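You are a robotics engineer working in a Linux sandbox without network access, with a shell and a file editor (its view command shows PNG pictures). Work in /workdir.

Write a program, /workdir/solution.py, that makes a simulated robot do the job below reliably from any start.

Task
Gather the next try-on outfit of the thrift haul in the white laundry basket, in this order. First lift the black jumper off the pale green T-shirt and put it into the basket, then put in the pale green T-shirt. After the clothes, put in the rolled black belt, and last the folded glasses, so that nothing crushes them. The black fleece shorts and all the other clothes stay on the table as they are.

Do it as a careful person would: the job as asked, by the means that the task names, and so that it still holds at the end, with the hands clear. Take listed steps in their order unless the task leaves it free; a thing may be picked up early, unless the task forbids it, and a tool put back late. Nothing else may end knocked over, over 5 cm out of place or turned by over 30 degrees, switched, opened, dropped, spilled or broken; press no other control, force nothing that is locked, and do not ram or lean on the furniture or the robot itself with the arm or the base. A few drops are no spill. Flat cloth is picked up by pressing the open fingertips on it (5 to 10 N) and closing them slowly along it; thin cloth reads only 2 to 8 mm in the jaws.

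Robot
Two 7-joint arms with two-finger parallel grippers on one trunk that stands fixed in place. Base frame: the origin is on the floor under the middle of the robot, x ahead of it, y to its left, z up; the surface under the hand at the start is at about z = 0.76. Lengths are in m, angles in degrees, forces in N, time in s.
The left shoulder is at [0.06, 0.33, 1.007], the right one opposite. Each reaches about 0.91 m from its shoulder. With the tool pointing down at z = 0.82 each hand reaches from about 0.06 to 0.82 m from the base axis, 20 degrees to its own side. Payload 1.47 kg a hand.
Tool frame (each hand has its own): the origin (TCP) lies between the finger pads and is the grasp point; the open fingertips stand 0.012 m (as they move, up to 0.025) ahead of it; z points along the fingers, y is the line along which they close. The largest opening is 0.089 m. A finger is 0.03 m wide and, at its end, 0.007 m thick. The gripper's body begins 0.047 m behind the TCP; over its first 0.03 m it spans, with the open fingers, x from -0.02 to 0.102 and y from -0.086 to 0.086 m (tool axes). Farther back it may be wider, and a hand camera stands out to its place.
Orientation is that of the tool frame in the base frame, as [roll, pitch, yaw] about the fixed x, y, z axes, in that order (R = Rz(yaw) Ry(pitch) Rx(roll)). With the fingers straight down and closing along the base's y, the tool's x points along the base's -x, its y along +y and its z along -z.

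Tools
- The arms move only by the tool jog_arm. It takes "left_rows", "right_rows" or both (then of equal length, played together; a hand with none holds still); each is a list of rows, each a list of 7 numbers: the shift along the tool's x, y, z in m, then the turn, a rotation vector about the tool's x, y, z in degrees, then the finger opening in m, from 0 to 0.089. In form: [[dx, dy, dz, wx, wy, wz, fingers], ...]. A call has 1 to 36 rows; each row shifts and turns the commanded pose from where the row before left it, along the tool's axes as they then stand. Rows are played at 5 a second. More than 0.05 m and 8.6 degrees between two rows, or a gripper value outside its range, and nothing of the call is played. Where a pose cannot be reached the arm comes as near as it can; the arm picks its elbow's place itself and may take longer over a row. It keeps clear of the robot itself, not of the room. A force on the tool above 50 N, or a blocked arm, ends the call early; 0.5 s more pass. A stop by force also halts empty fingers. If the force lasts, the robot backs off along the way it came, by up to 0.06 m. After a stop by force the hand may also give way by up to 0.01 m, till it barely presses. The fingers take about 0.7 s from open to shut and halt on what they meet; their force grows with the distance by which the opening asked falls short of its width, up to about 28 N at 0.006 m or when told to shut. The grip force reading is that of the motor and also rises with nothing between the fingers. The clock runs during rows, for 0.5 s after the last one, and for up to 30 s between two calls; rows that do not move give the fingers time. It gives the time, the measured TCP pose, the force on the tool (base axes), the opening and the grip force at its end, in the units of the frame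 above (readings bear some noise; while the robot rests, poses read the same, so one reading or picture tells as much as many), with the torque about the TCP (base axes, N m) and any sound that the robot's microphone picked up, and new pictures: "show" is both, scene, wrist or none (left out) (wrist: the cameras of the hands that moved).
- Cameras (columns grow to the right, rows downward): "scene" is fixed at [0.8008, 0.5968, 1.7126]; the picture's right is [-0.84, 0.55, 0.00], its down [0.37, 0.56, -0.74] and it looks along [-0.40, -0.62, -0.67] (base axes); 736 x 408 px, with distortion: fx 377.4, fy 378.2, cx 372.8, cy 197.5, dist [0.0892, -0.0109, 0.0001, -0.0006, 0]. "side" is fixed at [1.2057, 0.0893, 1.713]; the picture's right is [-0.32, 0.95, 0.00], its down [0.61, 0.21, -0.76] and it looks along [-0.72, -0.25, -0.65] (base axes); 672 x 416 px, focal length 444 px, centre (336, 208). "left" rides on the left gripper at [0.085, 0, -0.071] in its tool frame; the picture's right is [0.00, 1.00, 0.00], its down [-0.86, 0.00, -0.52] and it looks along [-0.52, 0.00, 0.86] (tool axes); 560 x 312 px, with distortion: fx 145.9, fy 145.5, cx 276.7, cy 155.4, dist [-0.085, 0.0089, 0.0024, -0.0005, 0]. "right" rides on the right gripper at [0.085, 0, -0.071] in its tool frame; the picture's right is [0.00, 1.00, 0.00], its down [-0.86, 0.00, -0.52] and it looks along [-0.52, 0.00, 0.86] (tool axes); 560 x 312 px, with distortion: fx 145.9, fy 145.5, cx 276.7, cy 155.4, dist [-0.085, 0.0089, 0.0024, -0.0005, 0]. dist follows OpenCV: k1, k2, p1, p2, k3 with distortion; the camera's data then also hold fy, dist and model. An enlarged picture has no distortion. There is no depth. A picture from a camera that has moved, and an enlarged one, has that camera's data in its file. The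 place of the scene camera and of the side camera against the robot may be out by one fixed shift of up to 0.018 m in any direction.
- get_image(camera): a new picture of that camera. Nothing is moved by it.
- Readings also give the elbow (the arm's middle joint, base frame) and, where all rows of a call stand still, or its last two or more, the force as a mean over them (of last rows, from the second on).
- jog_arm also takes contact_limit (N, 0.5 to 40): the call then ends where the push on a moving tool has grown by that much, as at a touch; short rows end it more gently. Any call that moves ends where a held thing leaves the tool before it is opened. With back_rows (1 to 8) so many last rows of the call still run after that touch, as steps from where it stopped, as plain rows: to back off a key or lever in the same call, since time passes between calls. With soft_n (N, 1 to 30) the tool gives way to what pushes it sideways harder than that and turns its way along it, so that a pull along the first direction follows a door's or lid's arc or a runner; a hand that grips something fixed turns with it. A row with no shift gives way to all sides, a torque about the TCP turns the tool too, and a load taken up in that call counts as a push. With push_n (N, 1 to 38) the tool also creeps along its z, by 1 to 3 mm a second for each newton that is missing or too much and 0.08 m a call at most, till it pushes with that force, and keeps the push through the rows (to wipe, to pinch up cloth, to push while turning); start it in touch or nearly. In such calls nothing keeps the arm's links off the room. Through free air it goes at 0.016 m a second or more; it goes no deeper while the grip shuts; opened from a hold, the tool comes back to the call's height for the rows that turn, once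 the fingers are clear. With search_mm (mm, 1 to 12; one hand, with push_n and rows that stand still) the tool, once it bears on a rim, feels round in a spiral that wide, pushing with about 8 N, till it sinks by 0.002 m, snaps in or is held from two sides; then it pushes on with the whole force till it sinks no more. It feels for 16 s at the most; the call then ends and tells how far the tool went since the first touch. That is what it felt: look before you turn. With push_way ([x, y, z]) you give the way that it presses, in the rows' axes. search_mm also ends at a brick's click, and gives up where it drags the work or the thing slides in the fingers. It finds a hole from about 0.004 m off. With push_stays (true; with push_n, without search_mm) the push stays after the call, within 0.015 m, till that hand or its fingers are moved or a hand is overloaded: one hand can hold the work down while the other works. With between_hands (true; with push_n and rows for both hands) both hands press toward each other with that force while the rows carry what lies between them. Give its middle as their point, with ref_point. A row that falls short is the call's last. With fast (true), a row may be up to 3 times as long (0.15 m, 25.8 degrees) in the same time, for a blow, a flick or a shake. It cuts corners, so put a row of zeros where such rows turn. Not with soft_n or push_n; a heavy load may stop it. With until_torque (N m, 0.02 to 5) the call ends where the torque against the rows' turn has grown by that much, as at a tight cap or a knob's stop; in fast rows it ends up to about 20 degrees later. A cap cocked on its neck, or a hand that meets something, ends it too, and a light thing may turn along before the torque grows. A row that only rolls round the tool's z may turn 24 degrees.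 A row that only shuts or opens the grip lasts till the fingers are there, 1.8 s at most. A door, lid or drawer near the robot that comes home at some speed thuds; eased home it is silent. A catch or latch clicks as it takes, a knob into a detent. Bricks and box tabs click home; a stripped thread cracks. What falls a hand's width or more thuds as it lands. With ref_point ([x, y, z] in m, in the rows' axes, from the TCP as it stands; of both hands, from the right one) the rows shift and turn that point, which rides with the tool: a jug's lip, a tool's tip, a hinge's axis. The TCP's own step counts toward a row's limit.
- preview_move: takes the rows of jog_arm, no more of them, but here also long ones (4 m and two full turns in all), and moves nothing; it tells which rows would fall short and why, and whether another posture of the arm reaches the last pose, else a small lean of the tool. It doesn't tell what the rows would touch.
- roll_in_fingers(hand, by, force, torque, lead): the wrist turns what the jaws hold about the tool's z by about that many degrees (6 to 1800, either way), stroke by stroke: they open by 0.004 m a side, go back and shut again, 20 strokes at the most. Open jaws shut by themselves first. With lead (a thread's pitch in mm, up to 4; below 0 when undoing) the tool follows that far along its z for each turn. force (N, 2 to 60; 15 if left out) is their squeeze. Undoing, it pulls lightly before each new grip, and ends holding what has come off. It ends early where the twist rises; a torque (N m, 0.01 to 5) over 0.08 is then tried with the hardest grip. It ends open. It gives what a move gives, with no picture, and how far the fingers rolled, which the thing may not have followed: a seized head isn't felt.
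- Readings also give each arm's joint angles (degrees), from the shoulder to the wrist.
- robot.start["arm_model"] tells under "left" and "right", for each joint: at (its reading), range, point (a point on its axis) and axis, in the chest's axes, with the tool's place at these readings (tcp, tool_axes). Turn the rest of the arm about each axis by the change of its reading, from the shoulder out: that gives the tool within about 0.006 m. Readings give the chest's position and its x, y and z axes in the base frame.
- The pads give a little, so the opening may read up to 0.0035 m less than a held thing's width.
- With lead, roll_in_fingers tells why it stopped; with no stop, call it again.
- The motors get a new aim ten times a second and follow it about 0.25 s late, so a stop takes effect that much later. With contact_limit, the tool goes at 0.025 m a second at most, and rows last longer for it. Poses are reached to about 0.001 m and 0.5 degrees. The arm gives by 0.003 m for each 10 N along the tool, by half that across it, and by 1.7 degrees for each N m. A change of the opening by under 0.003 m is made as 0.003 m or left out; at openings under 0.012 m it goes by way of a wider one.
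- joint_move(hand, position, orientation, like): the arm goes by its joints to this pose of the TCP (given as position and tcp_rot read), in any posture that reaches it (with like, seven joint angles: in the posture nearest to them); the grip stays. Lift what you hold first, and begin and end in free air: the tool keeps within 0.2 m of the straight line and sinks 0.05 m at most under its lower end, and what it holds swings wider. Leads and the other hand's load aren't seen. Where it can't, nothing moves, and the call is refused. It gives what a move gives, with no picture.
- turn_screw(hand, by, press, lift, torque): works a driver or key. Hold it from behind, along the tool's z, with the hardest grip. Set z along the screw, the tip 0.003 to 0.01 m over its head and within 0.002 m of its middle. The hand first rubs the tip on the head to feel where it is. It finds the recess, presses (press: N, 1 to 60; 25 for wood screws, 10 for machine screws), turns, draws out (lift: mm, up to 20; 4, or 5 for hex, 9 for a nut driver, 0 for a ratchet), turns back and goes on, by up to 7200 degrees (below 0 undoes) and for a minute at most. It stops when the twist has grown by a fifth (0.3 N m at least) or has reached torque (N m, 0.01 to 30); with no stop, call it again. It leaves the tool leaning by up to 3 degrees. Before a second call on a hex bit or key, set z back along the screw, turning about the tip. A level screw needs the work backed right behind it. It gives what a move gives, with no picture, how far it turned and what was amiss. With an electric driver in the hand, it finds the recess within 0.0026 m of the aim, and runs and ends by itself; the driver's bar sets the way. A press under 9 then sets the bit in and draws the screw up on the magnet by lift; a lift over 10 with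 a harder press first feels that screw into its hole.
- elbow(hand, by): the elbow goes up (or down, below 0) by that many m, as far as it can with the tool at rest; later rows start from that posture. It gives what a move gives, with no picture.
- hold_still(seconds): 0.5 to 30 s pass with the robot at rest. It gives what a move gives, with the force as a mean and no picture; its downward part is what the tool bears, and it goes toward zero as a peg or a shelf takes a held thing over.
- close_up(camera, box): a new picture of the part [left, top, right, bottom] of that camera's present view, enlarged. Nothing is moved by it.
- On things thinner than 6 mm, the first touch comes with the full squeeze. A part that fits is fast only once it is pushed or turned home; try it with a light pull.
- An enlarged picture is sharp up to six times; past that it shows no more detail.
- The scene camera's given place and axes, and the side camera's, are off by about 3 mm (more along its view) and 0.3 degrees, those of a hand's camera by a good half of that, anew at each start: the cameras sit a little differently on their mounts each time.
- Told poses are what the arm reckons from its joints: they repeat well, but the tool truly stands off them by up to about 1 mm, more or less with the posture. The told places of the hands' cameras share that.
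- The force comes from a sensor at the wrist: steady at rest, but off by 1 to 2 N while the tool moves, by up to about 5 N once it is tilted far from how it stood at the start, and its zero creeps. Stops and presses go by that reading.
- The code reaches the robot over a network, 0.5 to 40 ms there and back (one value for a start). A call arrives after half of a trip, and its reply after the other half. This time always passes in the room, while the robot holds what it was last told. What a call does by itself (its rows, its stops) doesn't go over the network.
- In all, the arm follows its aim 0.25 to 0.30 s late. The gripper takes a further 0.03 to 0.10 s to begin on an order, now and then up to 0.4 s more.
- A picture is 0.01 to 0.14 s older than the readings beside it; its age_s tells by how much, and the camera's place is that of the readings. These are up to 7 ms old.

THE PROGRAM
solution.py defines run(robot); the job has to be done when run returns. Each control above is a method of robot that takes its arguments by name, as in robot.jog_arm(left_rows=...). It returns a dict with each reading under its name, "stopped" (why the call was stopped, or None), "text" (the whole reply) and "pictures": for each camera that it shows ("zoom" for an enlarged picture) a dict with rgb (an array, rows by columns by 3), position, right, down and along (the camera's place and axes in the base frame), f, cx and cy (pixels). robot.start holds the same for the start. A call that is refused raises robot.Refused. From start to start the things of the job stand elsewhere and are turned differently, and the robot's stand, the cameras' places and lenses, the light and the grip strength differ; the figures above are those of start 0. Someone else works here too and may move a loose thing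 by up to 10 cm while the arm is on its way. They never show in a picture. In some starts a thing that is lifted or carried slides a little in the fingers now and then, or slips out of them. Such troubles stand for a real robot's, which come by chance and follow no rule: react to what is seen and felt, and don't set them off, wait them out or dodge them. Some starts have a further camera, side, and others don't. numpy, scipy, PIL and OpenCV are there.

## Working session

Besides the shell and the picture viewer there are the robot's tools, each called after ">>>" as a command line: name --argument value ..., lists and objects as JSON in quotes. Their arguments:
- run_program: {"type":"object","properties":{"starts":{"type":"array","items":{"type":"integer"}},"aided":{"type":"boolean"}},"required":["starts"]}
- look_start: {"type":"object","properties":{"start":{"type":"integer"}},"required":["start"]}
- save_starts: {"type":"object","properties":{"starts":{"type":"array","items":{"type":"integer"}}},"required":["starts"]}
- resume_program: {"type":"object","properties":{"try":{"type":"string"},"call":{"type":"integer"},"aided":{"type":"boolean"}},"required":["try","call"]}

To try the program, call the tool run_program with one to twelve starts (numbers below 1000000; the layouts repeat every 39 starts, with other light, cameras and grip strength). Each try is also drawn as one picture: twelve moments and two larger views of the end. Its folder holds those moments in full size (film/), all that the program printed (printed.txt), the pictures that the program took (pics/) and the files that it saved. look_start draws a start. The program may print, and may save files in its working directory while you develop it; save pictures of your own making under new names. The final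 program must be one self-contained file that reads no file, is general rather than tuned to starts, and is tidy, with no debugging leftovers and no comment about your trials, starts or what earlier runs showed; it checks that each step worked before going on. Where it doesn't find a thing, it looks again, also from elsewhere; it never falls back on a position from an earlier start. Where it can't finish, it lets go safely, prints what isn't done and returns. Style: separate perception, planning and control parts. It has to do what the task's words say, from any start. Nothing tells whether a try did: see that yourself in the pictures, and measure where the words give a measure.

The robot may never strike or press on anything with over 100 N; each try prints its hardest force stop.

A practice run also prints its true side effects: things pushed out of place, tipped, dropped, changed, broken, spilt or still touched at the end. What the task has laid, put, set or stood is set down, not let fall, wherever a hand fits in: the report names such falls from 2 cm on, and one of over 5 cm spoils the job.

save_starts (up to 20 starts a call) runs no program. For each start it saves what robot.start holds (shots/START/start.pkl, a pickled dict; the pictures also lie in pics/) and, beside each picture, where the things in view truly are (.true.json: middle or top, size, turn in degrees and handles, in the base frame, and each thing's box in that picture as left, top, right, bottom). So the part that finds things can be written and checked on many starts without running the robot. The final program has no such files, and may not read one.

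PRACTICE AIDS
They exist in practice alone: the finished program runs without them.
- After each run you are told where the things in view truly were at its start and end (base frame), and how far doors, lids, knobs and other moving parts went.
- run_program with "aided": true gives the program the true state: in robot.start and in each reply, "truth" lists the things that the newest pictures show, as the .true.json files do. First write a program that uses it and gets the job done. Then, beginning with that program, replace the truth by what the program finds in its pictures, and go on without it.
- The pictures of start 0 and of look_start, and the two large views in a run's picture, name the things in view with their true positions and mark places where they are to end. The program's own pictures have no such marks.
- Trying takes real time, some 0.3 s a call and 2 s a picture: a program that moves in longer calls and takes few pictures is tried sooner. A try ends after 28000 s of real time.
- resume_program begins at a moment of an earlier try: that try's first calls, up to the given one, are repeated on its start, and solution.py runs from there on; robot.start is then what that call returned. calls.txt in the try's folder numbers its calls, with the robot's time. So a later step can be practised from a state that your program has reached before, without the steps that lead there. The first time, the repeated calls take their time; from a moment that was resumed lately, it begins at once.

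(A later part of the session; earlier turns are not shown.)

```bash
cd /workdir && diff -ru out/src_v022 src | head -400
```

```text
diff -ru out/src_v022/00_head.py src/00_head.py
--- out/src_v022/00_head.py	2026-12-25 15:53:54.973068407 +0000
+++ src/00_head.py	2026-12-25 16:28:43.991462228 +0000
@@ -4,7 +4,7 @@
 Lengths are in m, forces in N and angles in degrees, all in the robot's base frame.
 """
 import itertools
-from dataclasses import dataclass, replace
+from dataclasses import astuple, dataclass, replace
 
 import cv2
 import numpy as np
diff -ru out/src_v022/10_arm.py src/10_arm.py
--- out/src_v022/10_arm.py	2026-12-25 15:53:54.973133347 +0000
+++ src/10_arm.py	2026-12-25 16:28:43.990725518 +0000
@@ -15,6 +15,7 @@
     LONGEST = 0.638        # shoulder to wrist, a little short of a straight elbow
     WELL_BENT = 0.612      # shoulder to wrist, with the elbow clearly bent
     SHORTEST = 0.165       # shoulder to wrist, a little short of a folded elbow
+    LEAST_BEND = 42.0      # the elbow's reading, a little short of straight
     TOOL_LENGTH = 0.247    # wrist to TCP, along the fingers
     WRIST_OFFSET = 0.076   # wrist to TCP, across the fingers
 
@@ -84,6 +85,23 @@
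         turns, shifts = self._links(joints)
         return turns[:, 6] @ self.tcp + shifts[:, 6], turns[:, 6] @ self.tool
 
+    def solve(self, joints, points, tools):
+        """Joint angles near the given rows that bring the tool to these poses; NaN where there are none."""
+        joints = np.array(joints, float)
+        for _ in range(14):
+            (turns, shifts), (tcp, tool) = self._links(joints), self.forward(joints)
+            axes = np.einsum("njab,jb->nja", turns, self.axes)
+            levers = tcp[:, None] - np.einsum("njab,jb->nja", turns, self.points) - shifts
+            miss = np.hstack([points - tcp, Rotation.from_matrix(tools @ tool.transpose(0, 2, 1)).as_rotvec()])
+            inverse = np.linalg.pinv(np.concatenate([np.cross(axes, levers), axes], axis=-1))
+            step = np.degrees(np.einsum("nej,ne->nj", inverse, miss))
+            joints += step / np.maximum(np.abs(step).max(axis=1, keepdims=True) / 10, 1)
+        good = (np.linalg.norm(miss, axis=1) < 0.002) & (joints[:, 3] > self.LEAST_BEND) & self._allows(joints)
+        return np.where(good[:, None], joints, np.nan)
+
+    def _allows(self, joints):
+        return np.all((joints > self.range[:, 0] + 3) & (joints < self.range[:, 1] - 3), axis=-1)
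+
     def polar(self, points):
         """Bearing, level distance and height of points, seen from the shoulder."""
         offset = np.asarray(points, float) - self.shoulder
@@ -161,8 +179,7 @@
         second, fourth = np.degrees(pitch) - upper_set, np.degrees(bend) + upper_set + fore_set
         first = -OWN_SIDE[self.hand] * self.polar(points)[0]
         joints = np.stack(np.broadcast_arrays(first, second, 0.0, fourth, 0.0, 180 - second - fourth - lean, roll), -1)
-        within = np.all((joints > self.range[:, 0] + 3) & (joints < self.range[:, 1] - 3), axis=-1)
-        return np.where(within[..., None], joints, np.nan)
+        return np.where(self._allows(joints)[..., None], joints, np.nan)
 
     def orientation(self, point, lean, roll):
         """Tool axes of the elbow-up posture; at roll 0 the camera is on the side away from the shoulder."""
diff -ru out/src_v022/50_plan.py src/50_plan.py
--- out/src_v022/50_plan.py	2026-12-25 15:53:54.973254227 +0000
+++ src/50_plan.py	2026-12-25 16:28:43.991614188 +0000
@@ -7,7 +7,6 @@
 HOVER_Z = Basket.RIM_Z + 0.11      # a hand with a small thing in it passes over the rim here
 GRASP_Z = TABLE_Z + 0.029          # shut fingertips then stand just clear of the table
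 MAX_ROLL = 150.0
-LEANS = (0.0, 10.0, 20.0, 30.0)
 REST_JOINTS = {                    # an idle arm waits on its own side, with the basket in its camera
     "left": np.array([-25.0, -15.0, -29.0, 68.0, 15.0, 129.0, -17.0]),
     "right": np.array([0.0, -19.0, -63.0, 55.0, 2.0, 121.0, -36.0]),
@@ -27,6 +26,15 @@
 
 
 @dataclass
+class Stroke:
+    """A straight way on which the shut fingers draw a thing along the table by its top."""
+
+    start: np.ndarray
+    end: np.ndarray
+    tool: np.ndarray
+
+
+@dataclass
 class Claim:
     """Places in the basket of which one has to be left to the other small thing."""
 
@@ -53,6 +61,7 @@
     cost: float
     entry: Stance = None
     grasp: Grasp = None
+    stroke: Stroke = None
     kind: str = "basket"         # or "relay" and "drag", after which the thing is still on the table
 
 
@@ -248,7 +257,7 @@
         model, takes = self.models[hand], []
         for flip in (0.0, 180.0):
             options = []
-            for grasp, wish in itertools.product(grasps, LEANS):
+            for grasp, wish in itertools.product(grasps, (0.0, 10.0, 20.0, 30.0)):
                 lean = float(model.fitting_lean(grasp.point, wish))
                 roll = model.roll_for(grasp.point, grasp.closing + flip)
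                 uneven = abs(lean * np.sin(np.radians(roll))) / (8.0 if grasp.lead_in is None else 2.5)
@@ -269,9 +278,6 @@
             return at_height(new, 0.0) + turn_z(turn) @ (point - at_height(old, 0.0))
 
         model, take, grasp = self.models[plan.hand], plan.take, plan.grasp
-        if grasp is None:
-            plan.take = Stance(take.point + at_height(new - old, 0.0), take.lean, take.roll)
-            return
         plan.grasp = Grasp(carried(grasp.point), grasp.closing + turn, grasp.widths,
                            [(carried(centre), radius) for centre, radius in grasp.load], grasp.cost,
                            None if grasp.lead_in is None else turn_z(turn) @ grasp.lead_in)
@@ -280,7 +286,7 @@
 
     def landing(self, plan):
         """The stance to which the open hand comes down."""
-        if plan.grasp is None or plan.grasp.lead_in is None:
+        if plan.grasp.lead_in is None:
             return plan.take
         return self.models[plan.hand].shifted(plan.take, plan.grasp.lead_in)
 
@@ -383,20 +389,37 @@
         return Plan(hand, take, Stance(points[i], leans[i], rolls[i]), cost[i], grasp=grasp, kind="relay")
 
     def _drag(self, hand, thing, free_table):
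-        """The plan that draws a thing out from under the basket's rim with the shut fingers on its top."""
-        roomy = free_table[self.basket.outside(free_table, Basket.RIM) > 0.19]
+        """The plan that draws a thing out from under the basket's rim; the fingers slant in toward it."""
+        model = self.models[hand]
+        roomy = free_table[(self.basket.outside(free_table, Basket.RIM) > 0.19)
+                           & (np.abs(model.fitting_lean(at_height(free_table, thing.top + 0.06))) < 15)]
         if not len(roomy) or self.basket.outside(thing.xy, Basket.RIM) > 0.16:
             return None
-        way = min(roomy - thing.xy, key=np.linalg.norm)
-        way *= min(1.0, 0.14 / np.linalg.norm(way))
-        model, plans = self.models[hand], []
-        for wish, roll, off in itertools.product(LEANS, np.arange(-135.0, 136.0, 45.0), (0.005, 0.02)):
-            tip = at_height(thing.xy + off * way / np.linalg.norm(way), thing.top)
-            lean = float(model.fitting_lean(tip, wish))
-            start = tip - 0.025 * model.orientation(tip, lean, roll)[:, 2]
-            end = model.stance(start + at_height(way, 0.0), lean, roll)
-            gap = self.column_clearance(hand, [start, end.point], [lean, end.lean], roll).min()
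-            if gap > self.MARGIN and abs(end.lean - lean) < 5:
-                cost = 7 + (lean / 20) ** 2 + (roll / 200) ** 2 + 20 * off + shortfall(gap, 0.04, 0.02)
-                plans.append(Plan(hand, Stance(start, lean, roll), end, cost, kind="drag"))
-        return cheapest(plans)
+        goal = min(roomy, key=lambda xy: distance(xy, thing.xy))
+        wall, normals = self.basket.outline(Basket.FLOOR)
+        outward = heading(normals[np.argmin(np.linalg.norm(wall - thing.xy, axis=1))])
+        plans = []
+        for roll, slant, off in itertools.product(np.arange(-135.0, 136.0, 45.0), (0, 12, 24, 36), (0.005, 0.02)):
+            outer = model.stance(at_height(goal, thing.top + 0.06), 0.0, roll)
+            slanting = Rotation.from_rotvec(slant * np.cross(UP, at_height(outward, 0.0)), degrees=True)
+            tool = slanting.as_matrix() @ model.orientation(outer.point, outer.lean, roll)
+            tips = at_height([thing.xy + off * outward, goal], thing.top)
+            cost = 7 + (slant / 24) ** 2 + (outer.lean / 20) ** 2 + (roll / 200) ** 2 + 20 * off
+            plans.append(Plan(hand, outer, outer, cost, stroke=Stroke(*(tips - 0.025 * tool[:, 2]), tool), kind="drag"))
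+        for plan, gap in zip(plans, self._stroke_clearance(hand, plans)):
+            plan.cost += shortfall(gap, 0.04, 0.02) if gap > self.MARGIN else np.inf
+        return cheapest(plan for plan in plans if np.isfinite(plan.cost))
+
+    def _stroke_clearance(self, hand, plans):
+        """Least gap while the hand comes down over the end of each stroke, reaches in and draws back."""
+        model = self.models[hand]
+        points, leans, rolls = map(np.array, zip(*((plan.take.point, plan.take.lean, plan.take.roll) for plan in plans)))
+        starts, ends, tools = map(np.array, zip(*(astuple(plan.stroke) for plan in plans)))
+        gaps = self.column_clearance(hand, points, leans, rolls)
+        joints = model.upright_joints(points, leans, rolls)
+        for aims in (points, starts + 0.04 * UP, starts, (starts + ends) / 2, ends):
+            live = gaps > 0
+            if live.any():
+                joints[live] = model.solve(joints[live], aims[live], tools[live])
+                gaps[live] = np.minimum(gaps[live], self.joint_clearance(hand, joints[live]))
+        return gaps
diff -ru out/src_v022/60_control.py src/60_control.py
--- out/src_v022/60_control.py	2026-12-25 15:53:54.973283727 +0000
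+++ src/60_control.py	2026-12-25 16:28:43.991925058 +0000
@@ -105,12 +105,12 @@
                 break
         return stopped
 
-    def _rows(self, stance, step, turn):
+    def _rows(self, poses, step=0.049, turn=8.5):
+        """Rows that lead from the present pose through pairs of a point and tool axes."""
         point, tool, rows = self.point, self.tool, []
-        for aim, lean, roll in zip(*self.model.sweep(self.stance, stance, step, turn)):
-            aim_tool = self.model.orientation(aim, lean, roll)
+        for aim, aim_tool in poses:
             rotation = Rotation.from_matrix(tool.T @ aim_tool).as_rotvec(degrees=True)
-            parts = int(max(np.linalg.norm(aim - point) / 0.049, np.linalg.norm(rotation) / 8.5)) + 1
+            parts = int(max(np.linalg.norm(aim - point) / step, np.linalg.norm(rotation) / turn)) + 1
             shift = (aim - point) / parts
             for _ in range(parts):
                 rows.append([*(tool.T @ shift), *(rotation / parts), self.opening])
@@ -118,6 +118,10 @@
             point = aim
         return rows
 
+    def _sweep_rows(self, stance, step, turn):
+        way = zip(*self.model.sweep(self.stance, stance, step, turn))
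+        return self._rows((point, self.model.orientation(point, lean, roll)) for point, lean, roll in way)
+
     def _note_stance(self):
         """Takes the stance from the readings, after a move that did not end where it was aimed."""
         level = turn_z(-self.model.polar(self.point)[0]) @ self.tool
@@ -142,11 +146,11 @@
 
     def glide(self, stance, step=0.04):
         """Goes to a stance on a way round the shoulder."""
-        self._arrive(stance, self._play(self._rows(stance, step, 7.0)))
+        self._arrive(stance, self._play(self._sweep_rows(stance, step, 7.0)))
 
     def feel(self, stance, force):
         """Goes slowly toward a stance; tells whether it met that force on the way."""
-        stopped = self._play(self._rows(stance, 0.005, 1.5), contact_limit=force)
+        stopped = self._play(self._sweep_rows(stance, 0.005, 1.5), contact_limit=force)
         self._arrive(stance, stopped, may_touch=True)
         return bool(stopped)
 
@@ -162,12 +166,19 @@
     def shift(self, offset, step=0.01):
         self.glide(self.model.shifted(self.stance, offset), step)
 
-    def draw(self, stance, force):
-        """Goes along the table while pressing down with that force."""
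-        level = Stance(at_height(stance.point, self.point[2]), stance.lean, stance.roll)
-        rows = [[0.0] * 6 + [self.opening]] * 5 + self._rows(level, 0.006, 2.0)
-        self._play(rows, push_n=force, push_way=(self.tool.T @ -UP).tolist())
-        self._note_stance()
+    def draw(self, stroke, force):
+        """Reaches in from the present stance, presses on a thing and draws it out; tells whether it was felt."""
+        stance, tool = self.stance, stroke.tool
+        self._play(self._rows([(stance.point, tool)], turn=5.0))
+        self._play(self._rows([(stroke.start + 0.03 * UP, tool)], 0.01), contact_limit=6.0)
+        felt = bool(self._play(self._rows([(stroke.start - 0.02 * UP, tool)], 0.005), contact_limit=2.5))
+        if felt:
+            rows = [[0.0] * 6 + [self.opening]] * 5 + self._rows([(at_height(stroke.end, self.point[2]), tool)], 0.008)
+            self._play(rows, push_n=force, push_way=(tool.T @ -UP).tolist())
+        back = [(at_height(self.point, stroke.start[2] + 0.04), tool), (stance.point, tool),
+                (stance.point, self.model.orientation(stance.point, stance.lean, stance.roll))]
+        self._arrive(stance, self._play(self._rows(back, 0.015, 5.0)))
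+        return felt
 
     def swing_to_joints(self, joints):
         """Goes by the joints through free air; tells whether the robot accepted that."""
diff -ru out/src_v022/70_job.py src/70_job.py
--- out/src_v022/70_job.py	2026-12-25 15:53:54.973310937 +0000
+++ src/70_job.py	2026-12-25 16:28:43.992126669 +0000
@@ -293,10 +293,10 @@
             return False
         arm = self.take_turn(plan.hand)
         try:
-            self.home_in(arm, plan, item, thing)
             if plan.kind == "drag":
                 self.drag(arm, plan)
             else:
+                self.home_in(arm, plan, item, thing)
                 self.pick_up(arm, plan)
                 plan = self.set_down(arm, plan, item)
         except Trouble as trouble:
@@ -364,12 +364,13 @@
         raise Moved(f"the {item.name} does not lie still")
 
     def drag(self, arm, plan):
+        self.hover(arm, plan.take)
         arm.set_jaws(0.02)
-        if not arm.feel(Stance(plan.take.point - 0.02 * UP, plan.take.lean, plan.take.roll), 2.5):
-            raise Trouble("the fingertips felt nothing")
-        arm.draw(plan.put, 5.0)
-        arm.rise(arm.point[2] + 0.05, step=0.015)
-        self.let_go(arm)
+        arm.glide(plan.take, step=0.03)
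+        if not arm.draw(plan.stroke, 5.0):
+            raise Moved("the fingertips felt nothing")
+        self.clear_rim(arm)
+        arm.set_jaws(WIDE_OPEN)
 
     def pick_up(self, arm, plan):
         landing, lead_in = self.planner.landing(plan), plan.grasp.lead_in
```

```bash
cd /workdir && cat src/00_head.py src/10_arm.py src/20_view.py src/25_basket.py
```

```text
"""Gather a jumper, a T-shirt, a rolled belt and folded glasses in a laundry basket.

Parts: geometry and models, perception, planning, control, and the job itself.
Lengths are in m, forces in N and angles in degrees, all in the robot's base frame.
"""
import itertools
from dataclasses import astuple, dataclass, replace

import cv2
import numpy as np
from scipy import ndimage, optimize
from scipy.spatial.transform import Rotation

HANDS = ("left", "right")
OTHER = {"left": "right", "right": "left"}
OWN_SIDE = {"left": 1.0, "right": -1.0}
UP = np.array([0.0, 0.0, 1.0])
TABLE_Z = 0.76
WIDE_OPEN = 0.089


# ---------------------------------------------------------------------------
# Geometry and models
# ---------------------------------------------------------------------------

def turn_z(angle):
    c, s = np.cos(np.radians(angle)), np.sin(np.radians(angle))
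    return np.array([[c, -s, 0.0], [s, c, 0.0], [0.0, 0.0, 1.0]])


def turn_y(angle):
    c, s = np.cos(np.radians(angle)), np.sin(np.radians(angle))
    return np.array([[c, 0.0, s], [0.0, 1.0, 0.0], [-s, 0.0, c]])


def heading(angle):
    """Level unit vector(s) at that angle from the base's x."""
    angle = np.radians(angle)
    return np.stack([np.cos(angle), np.sin(angle)], axis=-1)


def bearing(vector):
    return float(np.degrees(np.arctan2(vector[1], vector[0])))


def wrapped(angle, period=360.0):
    return (angle + period / 2) % period - period / 2


def at_height(xy, z):
    xy = np.asarray(xy, float)[..., :2]
    return np.concatenate([xy, np.broadcast_to(np.asarray(z, float)[..., None], xy.shape[:-1] + (1,))], axis=-1)


def distance(a, b):
    """Level distance between two points."""
    return float(np.hypot(a[0] - b[0], a[1] - b[1]))


@dataclass
class Stance:
    """A pose with the elbow up: the fingers lean away from the shoulder, and roll is the last joint's angle."""

    point: np.ndarray
    lean: float = 0.0
    roll: float = 0.0


class ArmModel:
    """Kinematics of one arm, and spheres that cover its links and its gripper."""

    LONGEST = 0.638        # shoulder to wrist, a little short of a straight elbow
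    WELL_BENT = 0.612      # shoulder to wrist, with the elbow clearly bent
    SHORTEST = 0.165       # shoulder to wrist, a little short of a folded elbow
    LEAST_BEND = 42.0      # the elbow's reading, a little short of straight
    TOOL_LENGTH = 0.247    # wrist to TCP, along the fingers
    WRIST_OFFSET = 0.076   # wrist to TCP, across the fingers

    def __init__(self, hand, start):
        model = start["arm_model"][hand]
        origin, axes = np.array(start["chest position"]), np.array(start["chest axes"])
        self.hand = hand
        self.at = np.array(model["at"])
        self.range = np.array(model["range"])
        self.points = origin + np.array(model["point"]) @ axes
        self.axes = np.array(model["axis"]) @ axes
        self.axes /= np.linalg.norm(self.axes, axis=1, keepdims=True)
        self.tcp = origin + np.array(model["tcp"]) @ axes
        self.tool = Rotation.from_matrix((np.array(model["tool_axes"]) @ axes).T).as_matrix()
        self.shoulder = self.points[0]
        self._cross = np.array([np.cross(np.eye(3), axis) for axis in self.axes])
        self._cover()

    def _cover(self):
        p, a = self.points, -OWN_SIDE[self.hand] * self.axes
        upper = (p[2] - p[1]) / np.linalg.norm(p[2] - p[1])
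        fore = a[4] * np.sign(a[4] @ (p[4] - p[3]))
        wrist_top = self.tcp - self.TOOL_LENGTH * self.tool[:, 2]

        def tool(x, y, z):
            return self.tcp + self.tool @ [x, y, z]

        chains = [
            (1, 0.048, [p[1], p[1] + 0.075 * a[1], p[1] + 0.075 * a[1] + 0.10 * upper, p[1] + 0.12 * upper]),
            (2, 0.046, [p[1] + 0.13 * upper, p[1] + 0.21 * upper, p[3], p[3] - 0.03 * a[3]]),
            (3, 0.046, [p[3] - 0.03 * a[3], p[3] - 0.075 * a[3], p[4] - 0.26 * fore - 0.05 * a[3],
                        p[4] - 0.24 * fore]),
            (4, 0.040, [p[4] - 0.23 * fore, p[4] - 0.15 * fore, p[4] - 0.08 * fore - 0.05 * a[5],
                        p[4] - 0.05 * a[5], p[4] + 0.01 * a[5]]),
            (5, 0.042, [p[4], wrist_top, tool(0, 0, -0.16)]),
            (6, 0.045, [tool(0, 0, -0.16), tool(0, 0, -0.10)]),
            (6, 0.025, [tool(0, -0.062, -0.065), tool(0, 0.062, -0.065)]),
            (6, 0.030, [tool(-0.025, 0, -0.09), tool(0.075, 0, -0.085)]),
            (6, 0.016, [tool(0, -0.05, -0.03), tool(0, -0.045, 0.0)]),
            (6, 0.016, [tool(0, 0.05, -0.03), tool(0, 0.045, 0.0)]),
        ]
        spheres = []
        for link, radius, chain in chains:
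            for first, last in zip(chain, chain[1:]):
                count = int(np.linalg.norm(last - first) / 0.025) + 2
                spheres += [(link, radius, centre) for centre in np.linspace(first, last, count)]
        self.sphere_link, self.sphere_radius, self._centres = (np.array(column) for column in zip(*spheres))

    def _links(self, joints):
        """Rotation and shift of every link from the model's posture, for rows of joint angles."""
        change = np.radians(np.atleast_2d(joints) - self.at)[..., None, None]
        own = np.eye(3) + np.sin(change) * self._cross + (1 - np.cos(change)) * (self._cross @ self._cross)
        own_shift = self.points - np.einsum("njab,jb->nja", own, self.points)
        turns, shifts = own.copy(), own_shift.copy()
        for j in range(1, 7):
            turns[:, j] = turns[:, j - 1] @ own[:, j]
            shifts[:, j] = shifts[:, j - 1] + np.einsum("nab,nb->na", turns[:, j - 1], own_shift[:, j])
        return turns, shifts

    def spheres(self, joints):
        turns, shifts = self._links(joints)
        link = self.sphere_link
        return np.einsum("nsab,sb->nsa", turns[:, link], self._centres) + shifts[:, link]

    def forward(self, joints):
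        """TCP and tool axes for rows of joint angles."""
        turns, shifts = self._links(joints)
        return turns[:, 6] @ self.tcp + shifts[:, 6], turns[:, 6] @ self.tool

    def solve(self, joints, points, tools):
        """Joint angles near the given rows that bring the tool to these poses; NaN where there are none."""
        joints = np.array(joints, float)
        for _ in range(14):
            (turns, shifts), (tcp, tool) = self._links(joints), self.forward(joints)
            axes = np.einsum("njab,jb->nja", turns, self.axes)
            levers = tcp[:, None] - np.einsum("njab,jb->nja", turns, self.points) - shifts
            miss = np.hstack([points - tcp, Rotation.from_matrix(tools @ tool.transpose(0, 2, 1)).as_rotvec()])
            inverse = np.linalg.pinv(np.concatenate([np.cross(axes, levers), axes], axis=-1))
            step = np.degrees(np.einsum("nej,ne->nj", inverse, miss))
            joints += step / np.maximum(np.abs(step).max(axis=1, keepdims=True) / 10, 1)
        good = (np.linalg.norm(miss, axis=1) < 0.002) & (joints[:, 3] > self.LEAST_BEND) & self._allows(joints)
        return np.where(good[:, None], joints, np.nan)

    def _allows(self, joints):
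        return np.all((joints > self.range[:, 0] + 3) & (joints < self.range[:, 1] - 3), axis=-1)

    def polar(self, points):
        """Bearing, level distance and height of points, seen from the shoulder."""
        offset = np.asarray(points, float) - self.shoulder
        return (np.degrees(np.arctan2(offset[..., 1], offset[..., 0])),
                np.hypot(offset[..., 0], offset[..., 1]), offset[..., 2])

    def wrist(self, points, lean):
        """Place of the wrist in the arm's upright plane, with the fingers leaning outward by lean."""
        _, out, up = self.polar(points)
        s, c = np.sin(np.radians(lean)), np.cos(np.radians(lean))
        return (out - self.TOOL_LENGTH * s - self.WRIST_OFFSET * c,
                up + self.TOOL_LENGTH * c - self.WRIST_OFFSET * s)

    def fitting_lean(self, points, wish=0.0):
        """The lean nearest to the wish at which the elbow is neither stretched nor folded shut."""
        _, out, up = self.polar(points)
        far, tool = np.hypot(out, up), np.hypot(self.TOOL_LENGTH, self.WRIST_OFFSET)
        in_line = np.degrees(np.arctan2(out, -up) - np.arctan2(self.WRIST_OFFSET, self.TOOL_LENGTH))

        def swing(span):
            return np.degrees(np.arccos(np.clip((far ** 2 + tool ** 2 - span ** 2) / (2 * far * tool), -1, 1)))

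        return np.clip(wish, in_line - swing(self.LONGEST), in_line - swing(self.SHORTEST))

    def ceiling(self, points):
        """The greatest height that the TCP reaches above points."""
        reach = self.LONGEST + np.hypot(self.TOOL_LENGTH, self.WRIST_OFFSET) - 0.003
        return self.shoulder[2] + np.sqrt(np.maximum(reach ** 2 - self.polar(points)[1] ** 2, 0))

    def place(self, angle, out, z):
        """The point at a bearing and a level distance from the shoulder, at height z."""
        return at_height(self.shoulder[:2] + np.asarray(out)[..., None] * heading(angle), z)

    def stance(self, point, lean=0.0, roll=0.0):
        point = np.asarray(point, float)
        return Stance(point, float(self.fitting_lean(point, lean)), float(roll))

    def shifted(self, stance, offset):
        """A stance moved by an offset, with the jaws' bearing unchanged."""
        point = stance.point + offset
        swung = self.polar(point)[0] - self.polar(stance.point)[0]
        return self.stance(point, stance.lean, stance.roll - OWN_SIDE[self.hand] * swung)

    def drawn_in(self, stance):
        """The same stance, or one a little nearer the shoulder if the elbow would be almost straight."""
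        out, up = self.wrist(stance.point, stance.lean)
        excess = 1 - self.WELL_BENT / np.hypot(out, up)
        if excess <= 0:
            return stance
        angle, far, _ = self.polar(stance.point)
        return Stance(self.place(angle, far - excess * out, stance.point[2] - excess * up), stance.lean, stance.roll)

    def sweep(self, first, last, step=0.04, turn=7.0):
        """Points, leans and rolls of the way round the shoulder from one stance to another."""
        ends = np.array([[*self.polar(s.point)[:2], s.point[2], s.lean, s.roll] for s in (first, last)])
        fine = np.linspace(ends[0], ends[1], 200)
        points = self.place(*fine[:, :3].T)
        leans = self.fitting_lean(points, fine[:, 3])
        turning = np.hypot(np.abs(np.diff(fine[:, 0])) + np.abs(np.diff(fine[:, 4])), np.diff(leans))
        effort = np.maximum(np.linalg.norm(np.diff(points, axis=0), axis=1) / step, turning / turn)
        effort = np.concatenate([[0.0], np.cumsum(effort + 1e-9)])
        marks = np.linspace(0, effort[-1], int(np.ceil(effort[-1])) + 1)[1:]
        table = np.column_stack([points, leans, fine[:, 4]])
        table = np.column_stack([np.interp(marks, effort, column) for column in table.T])
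        return table[:, :3], table[:, 3], table[:, 4]

    def upright_joints(self, points, lean, roll):
        """Joint angles of the elbow-up posture; NaN where the pose is out of reach."""
        out, up = self.wrist(points, lean)
        upper, fore = np.hypot(0.293, 0.0525), np.hypot(0.3425, 0.0775)
        upper_set, fore_set = np.degrees(np.arctan2(0.0525, 0.293)), np.degrees(np.arctan2(0.0775, 0.3425))
        cosine = (out ** 2 + up ** 2 - upper ** 2 - fore ** 2) / (2 * upper * fore)
        bend = np.arccos(np.where(np.abs(cosine) < 1, cosine, np.nan))
        pitch = np.arctan2(out, up) - np.arctan2(fore * np.sin(bend), upper + fore * np.cos(bend))
        second, fourth = np.degrees(pitch) - upper_set, np.degrees(bend) + upper_set + fore_set
        first = -OWN_SIDE[self.hand] * self.polar(points)[0]
        joints = np.stack(np.broadcast_arrays(first, second, 0.0, fourth, 0.0, 180 - second - fourth - lean, roll), -1)
        return np.where(self._allows(joints)[..., None], joints, np.nan)

    def orientation(self, point, lean, roll):
        """Tool axes of the elbow-up posture; at roll 0 the camera is on the side away from the shoulder."""
        spin = OWN_SIDE[self.hand] * (roll + 180.0)
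        return turn_z(self.polar(point)[0]) @ turn_y(-lean) @ turn_z(spin) @ np.diag([-1.0, 1.0, -1.0])

    def roll_for(self, point, closing):
        """The roll at which the tool's y has that bearing."""
        return wrapped(OWN_SIDE[self.hand] * (closing - 90.0 - self.polar(point)[0]) - 180.0)


@dataclass
class Basket:
    """The laundry basket: a tapered tub with rounded corners and a flat rim."""

    centre: np.ndarray
    yaw: float

    RIM_Z = TABLE_Z + 0.27
    FLOOR_Z = TABLE_Z + 0.007
    RIM = (0.290, 0.195, 0.100)      # half length, half width, corner radius
    MOUTH = (0.268, 0.173, 0.078)
    FLOOR = (0.230, 0.135, 0.070)

    def to_base(self, local):
        return np.asarray(local) @ turn_z(self.yaw)[:2, :2].T + self.centre

    def to_local(self, points):
        return (np.asarray(points, float)[..., :2] - self.centre) @ turn_z(self.yaw)[:2, :2]

    def outside(self, points, shape):
        """Level distance of points beyond a rounded rectangle round the basket's middle; negative within."""
        half_length, half_width, radius = shape
        local = np.abs(self.to_local(points))
        x, y = local[..., 0] - half_length + radius, local[..., 1] - half_width + radius
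        return np.hypot(np.maximum(x, 0), np.maximum(y, 0)) + np.minimum(np.maximum(x, y), 0) - radius

    def outline(self, shape):
        """Points round such a rectangle, about 0.01 m apart, with the bearings of their outward normals."""
        half_length, half_width, radius = shape
        corners = np.array([[1, 1], [-1, 1], [-1, -1], [1, -1]]) * [half_length - radius, half_width - radius]
        centres, normals = [], []
        for i, corner in enumerate(corners):
            straight = np.linspace(corner, corners[(i + 1) % 4], 19 if i % 2 else 38, endpoint=False)
            centres += [corner] * 14 + list(straight)
            normals += list(np.linspace(90 * i, 90 * i + 90, 14, endpoint=False)) + [90 * i + 90] * len(straight)
        return self.to_base(np.array(centres) + radius * heading(normals)), np.array(normals) + self.yaw

    def screens(self, eye, points):
        """Whether the basket stands between an eye and low points."""
        screened = np.zeros(points.shape[:-1], bool)
        for share in (0.1, 0.4, 0.7, 1.0):
            z = self.FLOOR_Z + share * (self.RIM_Z - self.FLOOR_Z)
            crossing = points + (eye - points) * np.clip((z - points[..., 2:]) / (eye[2] - points[..., 2:]), 0, 1)
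            screened |= self.outside(crossing, np.add(self.FLOOR, share * np.subtract(self.RIM, self.FLOOR))) < 0.008
        return screened

    def gap(self, points):
        """Distance of points from the basket's walls and rim."""
        z = points[..., 2]
        share = np.clip((z - self.FLOOR_Z) / (self.RIM_Z - self.FLOOR_Z), 0, 1)
        wall_shape = [low + share * (high - low) for low, high in zip(self.FLOOR, self.MOUTH)]
        wall = np.hypot(self.outside(points, wall_shape), np.maximum(z - self.RIM_Z, 0))
        beside = np.maximum(np.maximum(self.outside(points, self.RIM), -self.outside(points, self.MOUTH)), 0)
        return np.minimum(wall, np.hypot(beside, np.maximum(np.abs(z - self.RIM_Z + 0.01) - 0.01, 0)))


@dataclass
class Pinch:
    """A place where cloth may be pinched, with the wished bearing of the closing line."""

    point: np.ndarray
    closing: float
    cost: float = 0.0
    leeway: float = 90.0


@dataclass
class Sighting:
    """A small thing on the table: its middle, and the bearing of its length or its buckle."""

    xy: np.ndarray
    angle: float
    score: float = 0.0
    period: float = 180.0           # the turn after which it looks the same
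    top: float = TABLE_Z + 0.038

    @property
    def on_edge(self):
        return self.top > TABLE_Z + 0.06


# ---------------------------------------------------------------------------
# Perception
# ---------------------------------------------------------------------------

class View:
    """One picture with its camera, and the part of it that the robot itself leaves free."""

    def __init__(self, picture, on_hand=True):
        self.rgb = np.asarray(picture["rgb"], np.float32)
        self.on_hand = on_hand
        self.position = np.array(picture["position"], float)
        self.axes = np.array([picture["right"], picture["down"], picture["along"]], float)
        self.focal = np.array([picture["f"], picture.get("fy", picture["f"])], float)
        self.centre = np.array([picture["cx"], picture["cy"]], float)
        self.dist = np.array(picture.get("dist", np.zeros(5)), float)
        self.size = np.array(self.rgb.shape[1::-1])
        self.free = np.ones(self.rgb.shape[:2], np.uint8)

    def depth(self, points):
        return (np.asarray(points, float) - self.position) @ self.axes[2]

    def project(self, points):
        """Pixels of base points, and which of them fall in the picture."""
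        local = (np.asarray(points, float) - self.position) @ self.axes.T
        depth = np.maximum(local[..., 2], 1e-3)
        x, y = np.clip(local[..., 0] / depth, -4, 4), np.clip(local[..., 1] / depth, -4, 4)
        k1, k2, p1, p2, k3 = self.dist
        r2 = x * x + y * y
        scale = 1 + r2 * (k1 + r2 * (k2 + r2 * k3))
        pixels = np.stack([x * scale + 2 * p1 * x * y + p2 * (r2 + 2 * x * x),
                           y * scale + p1 * (r2 + 2 * y * y) + 2 * p2 * x * y], axis=-1) * self.focal + self.centre
        inside = (local[..., 2] > 0.02) & np.all((pixels > 1) & (pixels < self.size - 2), axis=-1)
        return pixels, inside

    def hide(self, body):
        """Marks the pixels that a convex body covers, given points on its outline."""
        body = body[self.depth(body) > 0.01]
        if len(body) > 2:
            pixels = np.clip(self.project(body)[0], -5000, 5000).astype(np.int32)
            cv2.fillConvexPoly(self.free, cv2.convexHull(pixels), 0)

    def hide_spheres(self, centres, radii):
        rays = centres - self.position
        rays /= np.linalg.norm(rays, axis=1, keepdims=True)
        first = np.cross(rays, self.axes[1] + 0.1 * self.axes[0])
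        first /= np.linalg.norm(first, axis=1, keepdims=True)
        rings = heading(np.arange(0, 360, 36)) @ np.stack([first, np.cross(rays, first)], axis=1)
        for outline in centres[:, None] + radii[:, None, None] * rings:
            self.hide(outline)

    def hide_gripper(self, tcp, tool, opening):
        """Marks the body and the fingers of the gripper that this camera rides on."""
        half = opening / 2
        boxes = [((-0.03, 0.034), (-0.041, 0.041), (-0.10, -0.047))]
        for side in (-1, 1):
            boxes.append(((-0.018, 0.018), (side * (half - 0.002), side * (half + 0.012)), (-0.03, 0.030 - 0.3 * half)))
            boxes.append(((-0.018, 0.020), (side * 0.6 * half, side * (half + 0.022)), (-0.08, -0.018)))
        for box in boxes:
            self.hide(tcp + np.array(list(itertools.product(*box))) @ tool.T)

    def sample(self, points):
        """Colours at a grid of base points, and where they can be trusted."""
        pixels, inside = self.project(points)
        pixels = pixels.astype(np.float32)
        free = cv2.remap(self.free, pixels, None, cv2.INTER_NEAREST)
        return cv2.remap(self.rgb, pixels, None, cv2.INTER_LINEAR, borderMode=cv2.BORDER_REPLICATE), inside & (free > 0)


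def disc(radius):
    """A round kernel; its radius is in cells."""
    span = np.arange(-int(radius), int(radius) + 1)
    return (np.hypot(span[:, None], span) <= radius).astype(np.uint8)


class Map:
    """What views show on a level plane, as a grid whose rows run along x and whose columns run along y."""

    def __init__(self, views, centre, half, z, pitch):
        steps = np.arange(-int(half / pitch), int(half / pitch) + 1) * pitch
        self.pitch = pitch
        self.xy = np.stack(np.meshgrid(steps + centre[0], steps + centre[1], indexing="ij"), axis=-1)
        self.rgb, self.seen = views[0].sample(at_height(self.xy, z))
        for view in views[1:]:
            rgb, seen = view.sample(at_height(self.xy, z))
            self.rgb[seen] = rgb[seen]
            self.seen |= seen

    def smooth(self, image, length):
        return cv2.GaussianBlur(np.asarray(image, np.float32), (0, 0), length / self.pitch)

    def logs(self, blur, grain=6.0):
        """Logarithms of red, green and blue: in them, light and colour cast are plain offsets."""
        return np.moveaxis(np.log(self.smooth(self.rgb, blur) + grain), -1, 0)

    def inset(self, mask):
        """How far each cell lies within a mask."""
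        return cv2.distanceTransform(np.asarray(mask, np.uint8), cv2.DIST_L2, 5) * self.pitch

    def opened(self, mask, radius):
        return cv2.morphologyEx(mask.astype(np.uint8), cv2.MORPH_OPEN, disc(radius / self.pitch)) > 0

    def closed(self, mask, radius):
        return cv2.morphologyEx(mask.astype(np.uint8), cv2.MORPH_CLOSE, disc(radius / self.pitch)) > 0

    def area(self, mask):
        return float(np.count_nonzero(mask)) * self.pitch ** 2

    def patches(self, mask, least):
        """The connected parts of a mask with at least that area, the largest first."""
        labels, count = ndimage.label(mask)
        sizes = np.bincount(labels.ravel(), minlength=count + 1)[1:] * self.pitch ** 2
        return [labels == i + 1 for i in np.argsort(-sizes) if sizes[i] >= least]

    def at(self, image, xy):
        """Values of an image on this grid at base points."""
        cells = np.moveaxis((np.asarray(xy, float) - self.xy[0, 0]) / self.pitch, -1, 0)
        values = ndimage.map_coordinates(np.asarray(image, np.float32), cells.reshape(2, -1), order=1)
        return values.reshape(cells.shape[1:])

    def offsets(self, half):
        """Base offsets of the cells of a square kernel."""
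        steps = np.arange(-int(half / self.pitch), int(half / self.pitch) + 1) * self.pitch
        return np.stack(np.meshgrid(steps, steps, indexing="ij"), axis=-1)

    def peak(self, score):
        cell = np.unravel_index(np.argmax(score), score.shape)
        return self.xy[cell], float(score[cell])


# -- the basket ---------------------------------------------------------------

def edge_field(chart, blur, faint=5.0):
    """Edges as vectors of their doubled bearing, no longer than 1, so that light and dark sides count alike."""
    logs = chart.logs(blur)
    along_x, along_y = (gradient / chart.pitch for gradient in np.gradient(logs, axis=(1, 2)))
    field = np.stack([(along_x ** 2 - along_y ** 2).mean(0), (2 * along_x * along_y).mean(0)])
    return field / (np.hypot(*field) + faint ** 2) * (chart.inset(chart.seen) > 3 * blur)


def rim_points(basket):
    """Points along both edges of the rim, with the doubled bearings of their normals."""
    points, normals = (np.concatenate(part) for part in zip(basket.outline(Basket.RIM), basket.outline(Basket.MOUTH)))
    return points, heading(2 * normals).T


def search_basket(views, near, span):
    """The poses within span of a place at which the rim lies best on the edges of all views."""
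    charts = [Map([view], near, span + 0.36, Basket.RIM_Z, 0.005) for view in views]
    chart = charts[0]
    field = sum(np.array([each.smooth(part, 0.004 if view.on_hand else 0.008) for part in edge_field(each, 0.004)])
                for view, each in zip(views, charts))
    allowed = np.abs(chart.xy - near[:2]).max(axis=-1) <= span
    middle, found = int(0.35 / chart.pitch), []
    for yaw in np.arange(0.0, 180.0, 3.0):
        points, normals = rim_points(Basket(np.zeros(2), yaw))
        cells = tuple(np.round(points / chart.pitch).astype(int).T + middle)
        score = 0.0
        for part, weights in zip(field, normals):
            kernel = np.zeros((2 * middle + 1,) * 2, np.float32)
            np.add.at(kernel, cells, weights)
            score = score + cv2.filter2D(part, -1, kernel, borderType=cv2.BORDER_CONSTANT)
        centre, value = chart.peak(np.where(allowed, score, -np.inf))
        found.append((value, Basket(centre, yaw)))
    return [basket for _, basket in sorted(found, key=lambda each: -each[0])[:4]]


def find_basket(views, near, span):
    """The basket, and how well its rim fits from 0 to 1; the last fit prefers the hands' cameras, which are exact."""
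    guesses = search_basket(views, near, span)
    charts = [Map([view], guesses[0].centre, 0.45, Basket.RIM_Z, 0.003)
              for view in [view for view in views if view.on_hand] or views]
    fields = [edge_field(chart, 0.003) for chart in charts]
    field = np.array([charts[0].smooth(part, 0.002) for part in sum(fields)])

    def misfit(pose):
        points, normals = rim_points(Basket(pose[:2], pose[2]))
        return -np.mean(sum(charts[0].at(part, points) * weights for part, weights in zip(field, normals)))

    simplex = np.vstack([np.zeros(3), np.diag([0.008, 0.008, 2.0])])
    best = min((optimize.minimize(misfit, pose, method="Nelder-Mead",
                                  options={"initial_simplex": pose + simplex, "xatol": 1e-3, "fatol": 1e-3})
                for pose in np.array([[*guess.centre, guess.yaw] for guess in guesses])), key=lambda fit: fit.fun)
    basket = Basket(best.x[:2], float(best.x[2]))
    seen = sum(chart.at(chart.seen, rim_points(basket)[0]).mean() for chart in charts)
    return basket, float(-best.fun / max(seen, 0.7))


class BasketWatch:
    """Follows the basket with the fixed cameras. They are off by a steady shift, so they tell just how it has moved."""

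    GOOD_FIT = 0.52

    def __init__(self, basket, views):
        self.origin = basket
        fits = {camera: find_basket([view], basket.centre, 0.06) for camera, view in views.items() if not view.on_hand}
        self.seen_as = {camera: seen for camera, (seen, fit) in fits.items() if fit > self.GOOD_FIT}

    def place(self, camera, view, near):
        """Where the basket stands by that camera's view; None if too much of it is hidden."""
        (seen, fit), before = find_basket([view], near, 0.15), self.seen_as[camera]
        if fit < self.GOOD_FIT:
            return None
        return Basket(self.origin.centre + seen.centre - before.centre,
                      self.origin.yaw + wrapped(seen.yaw - before.yaw, 180.0))
```

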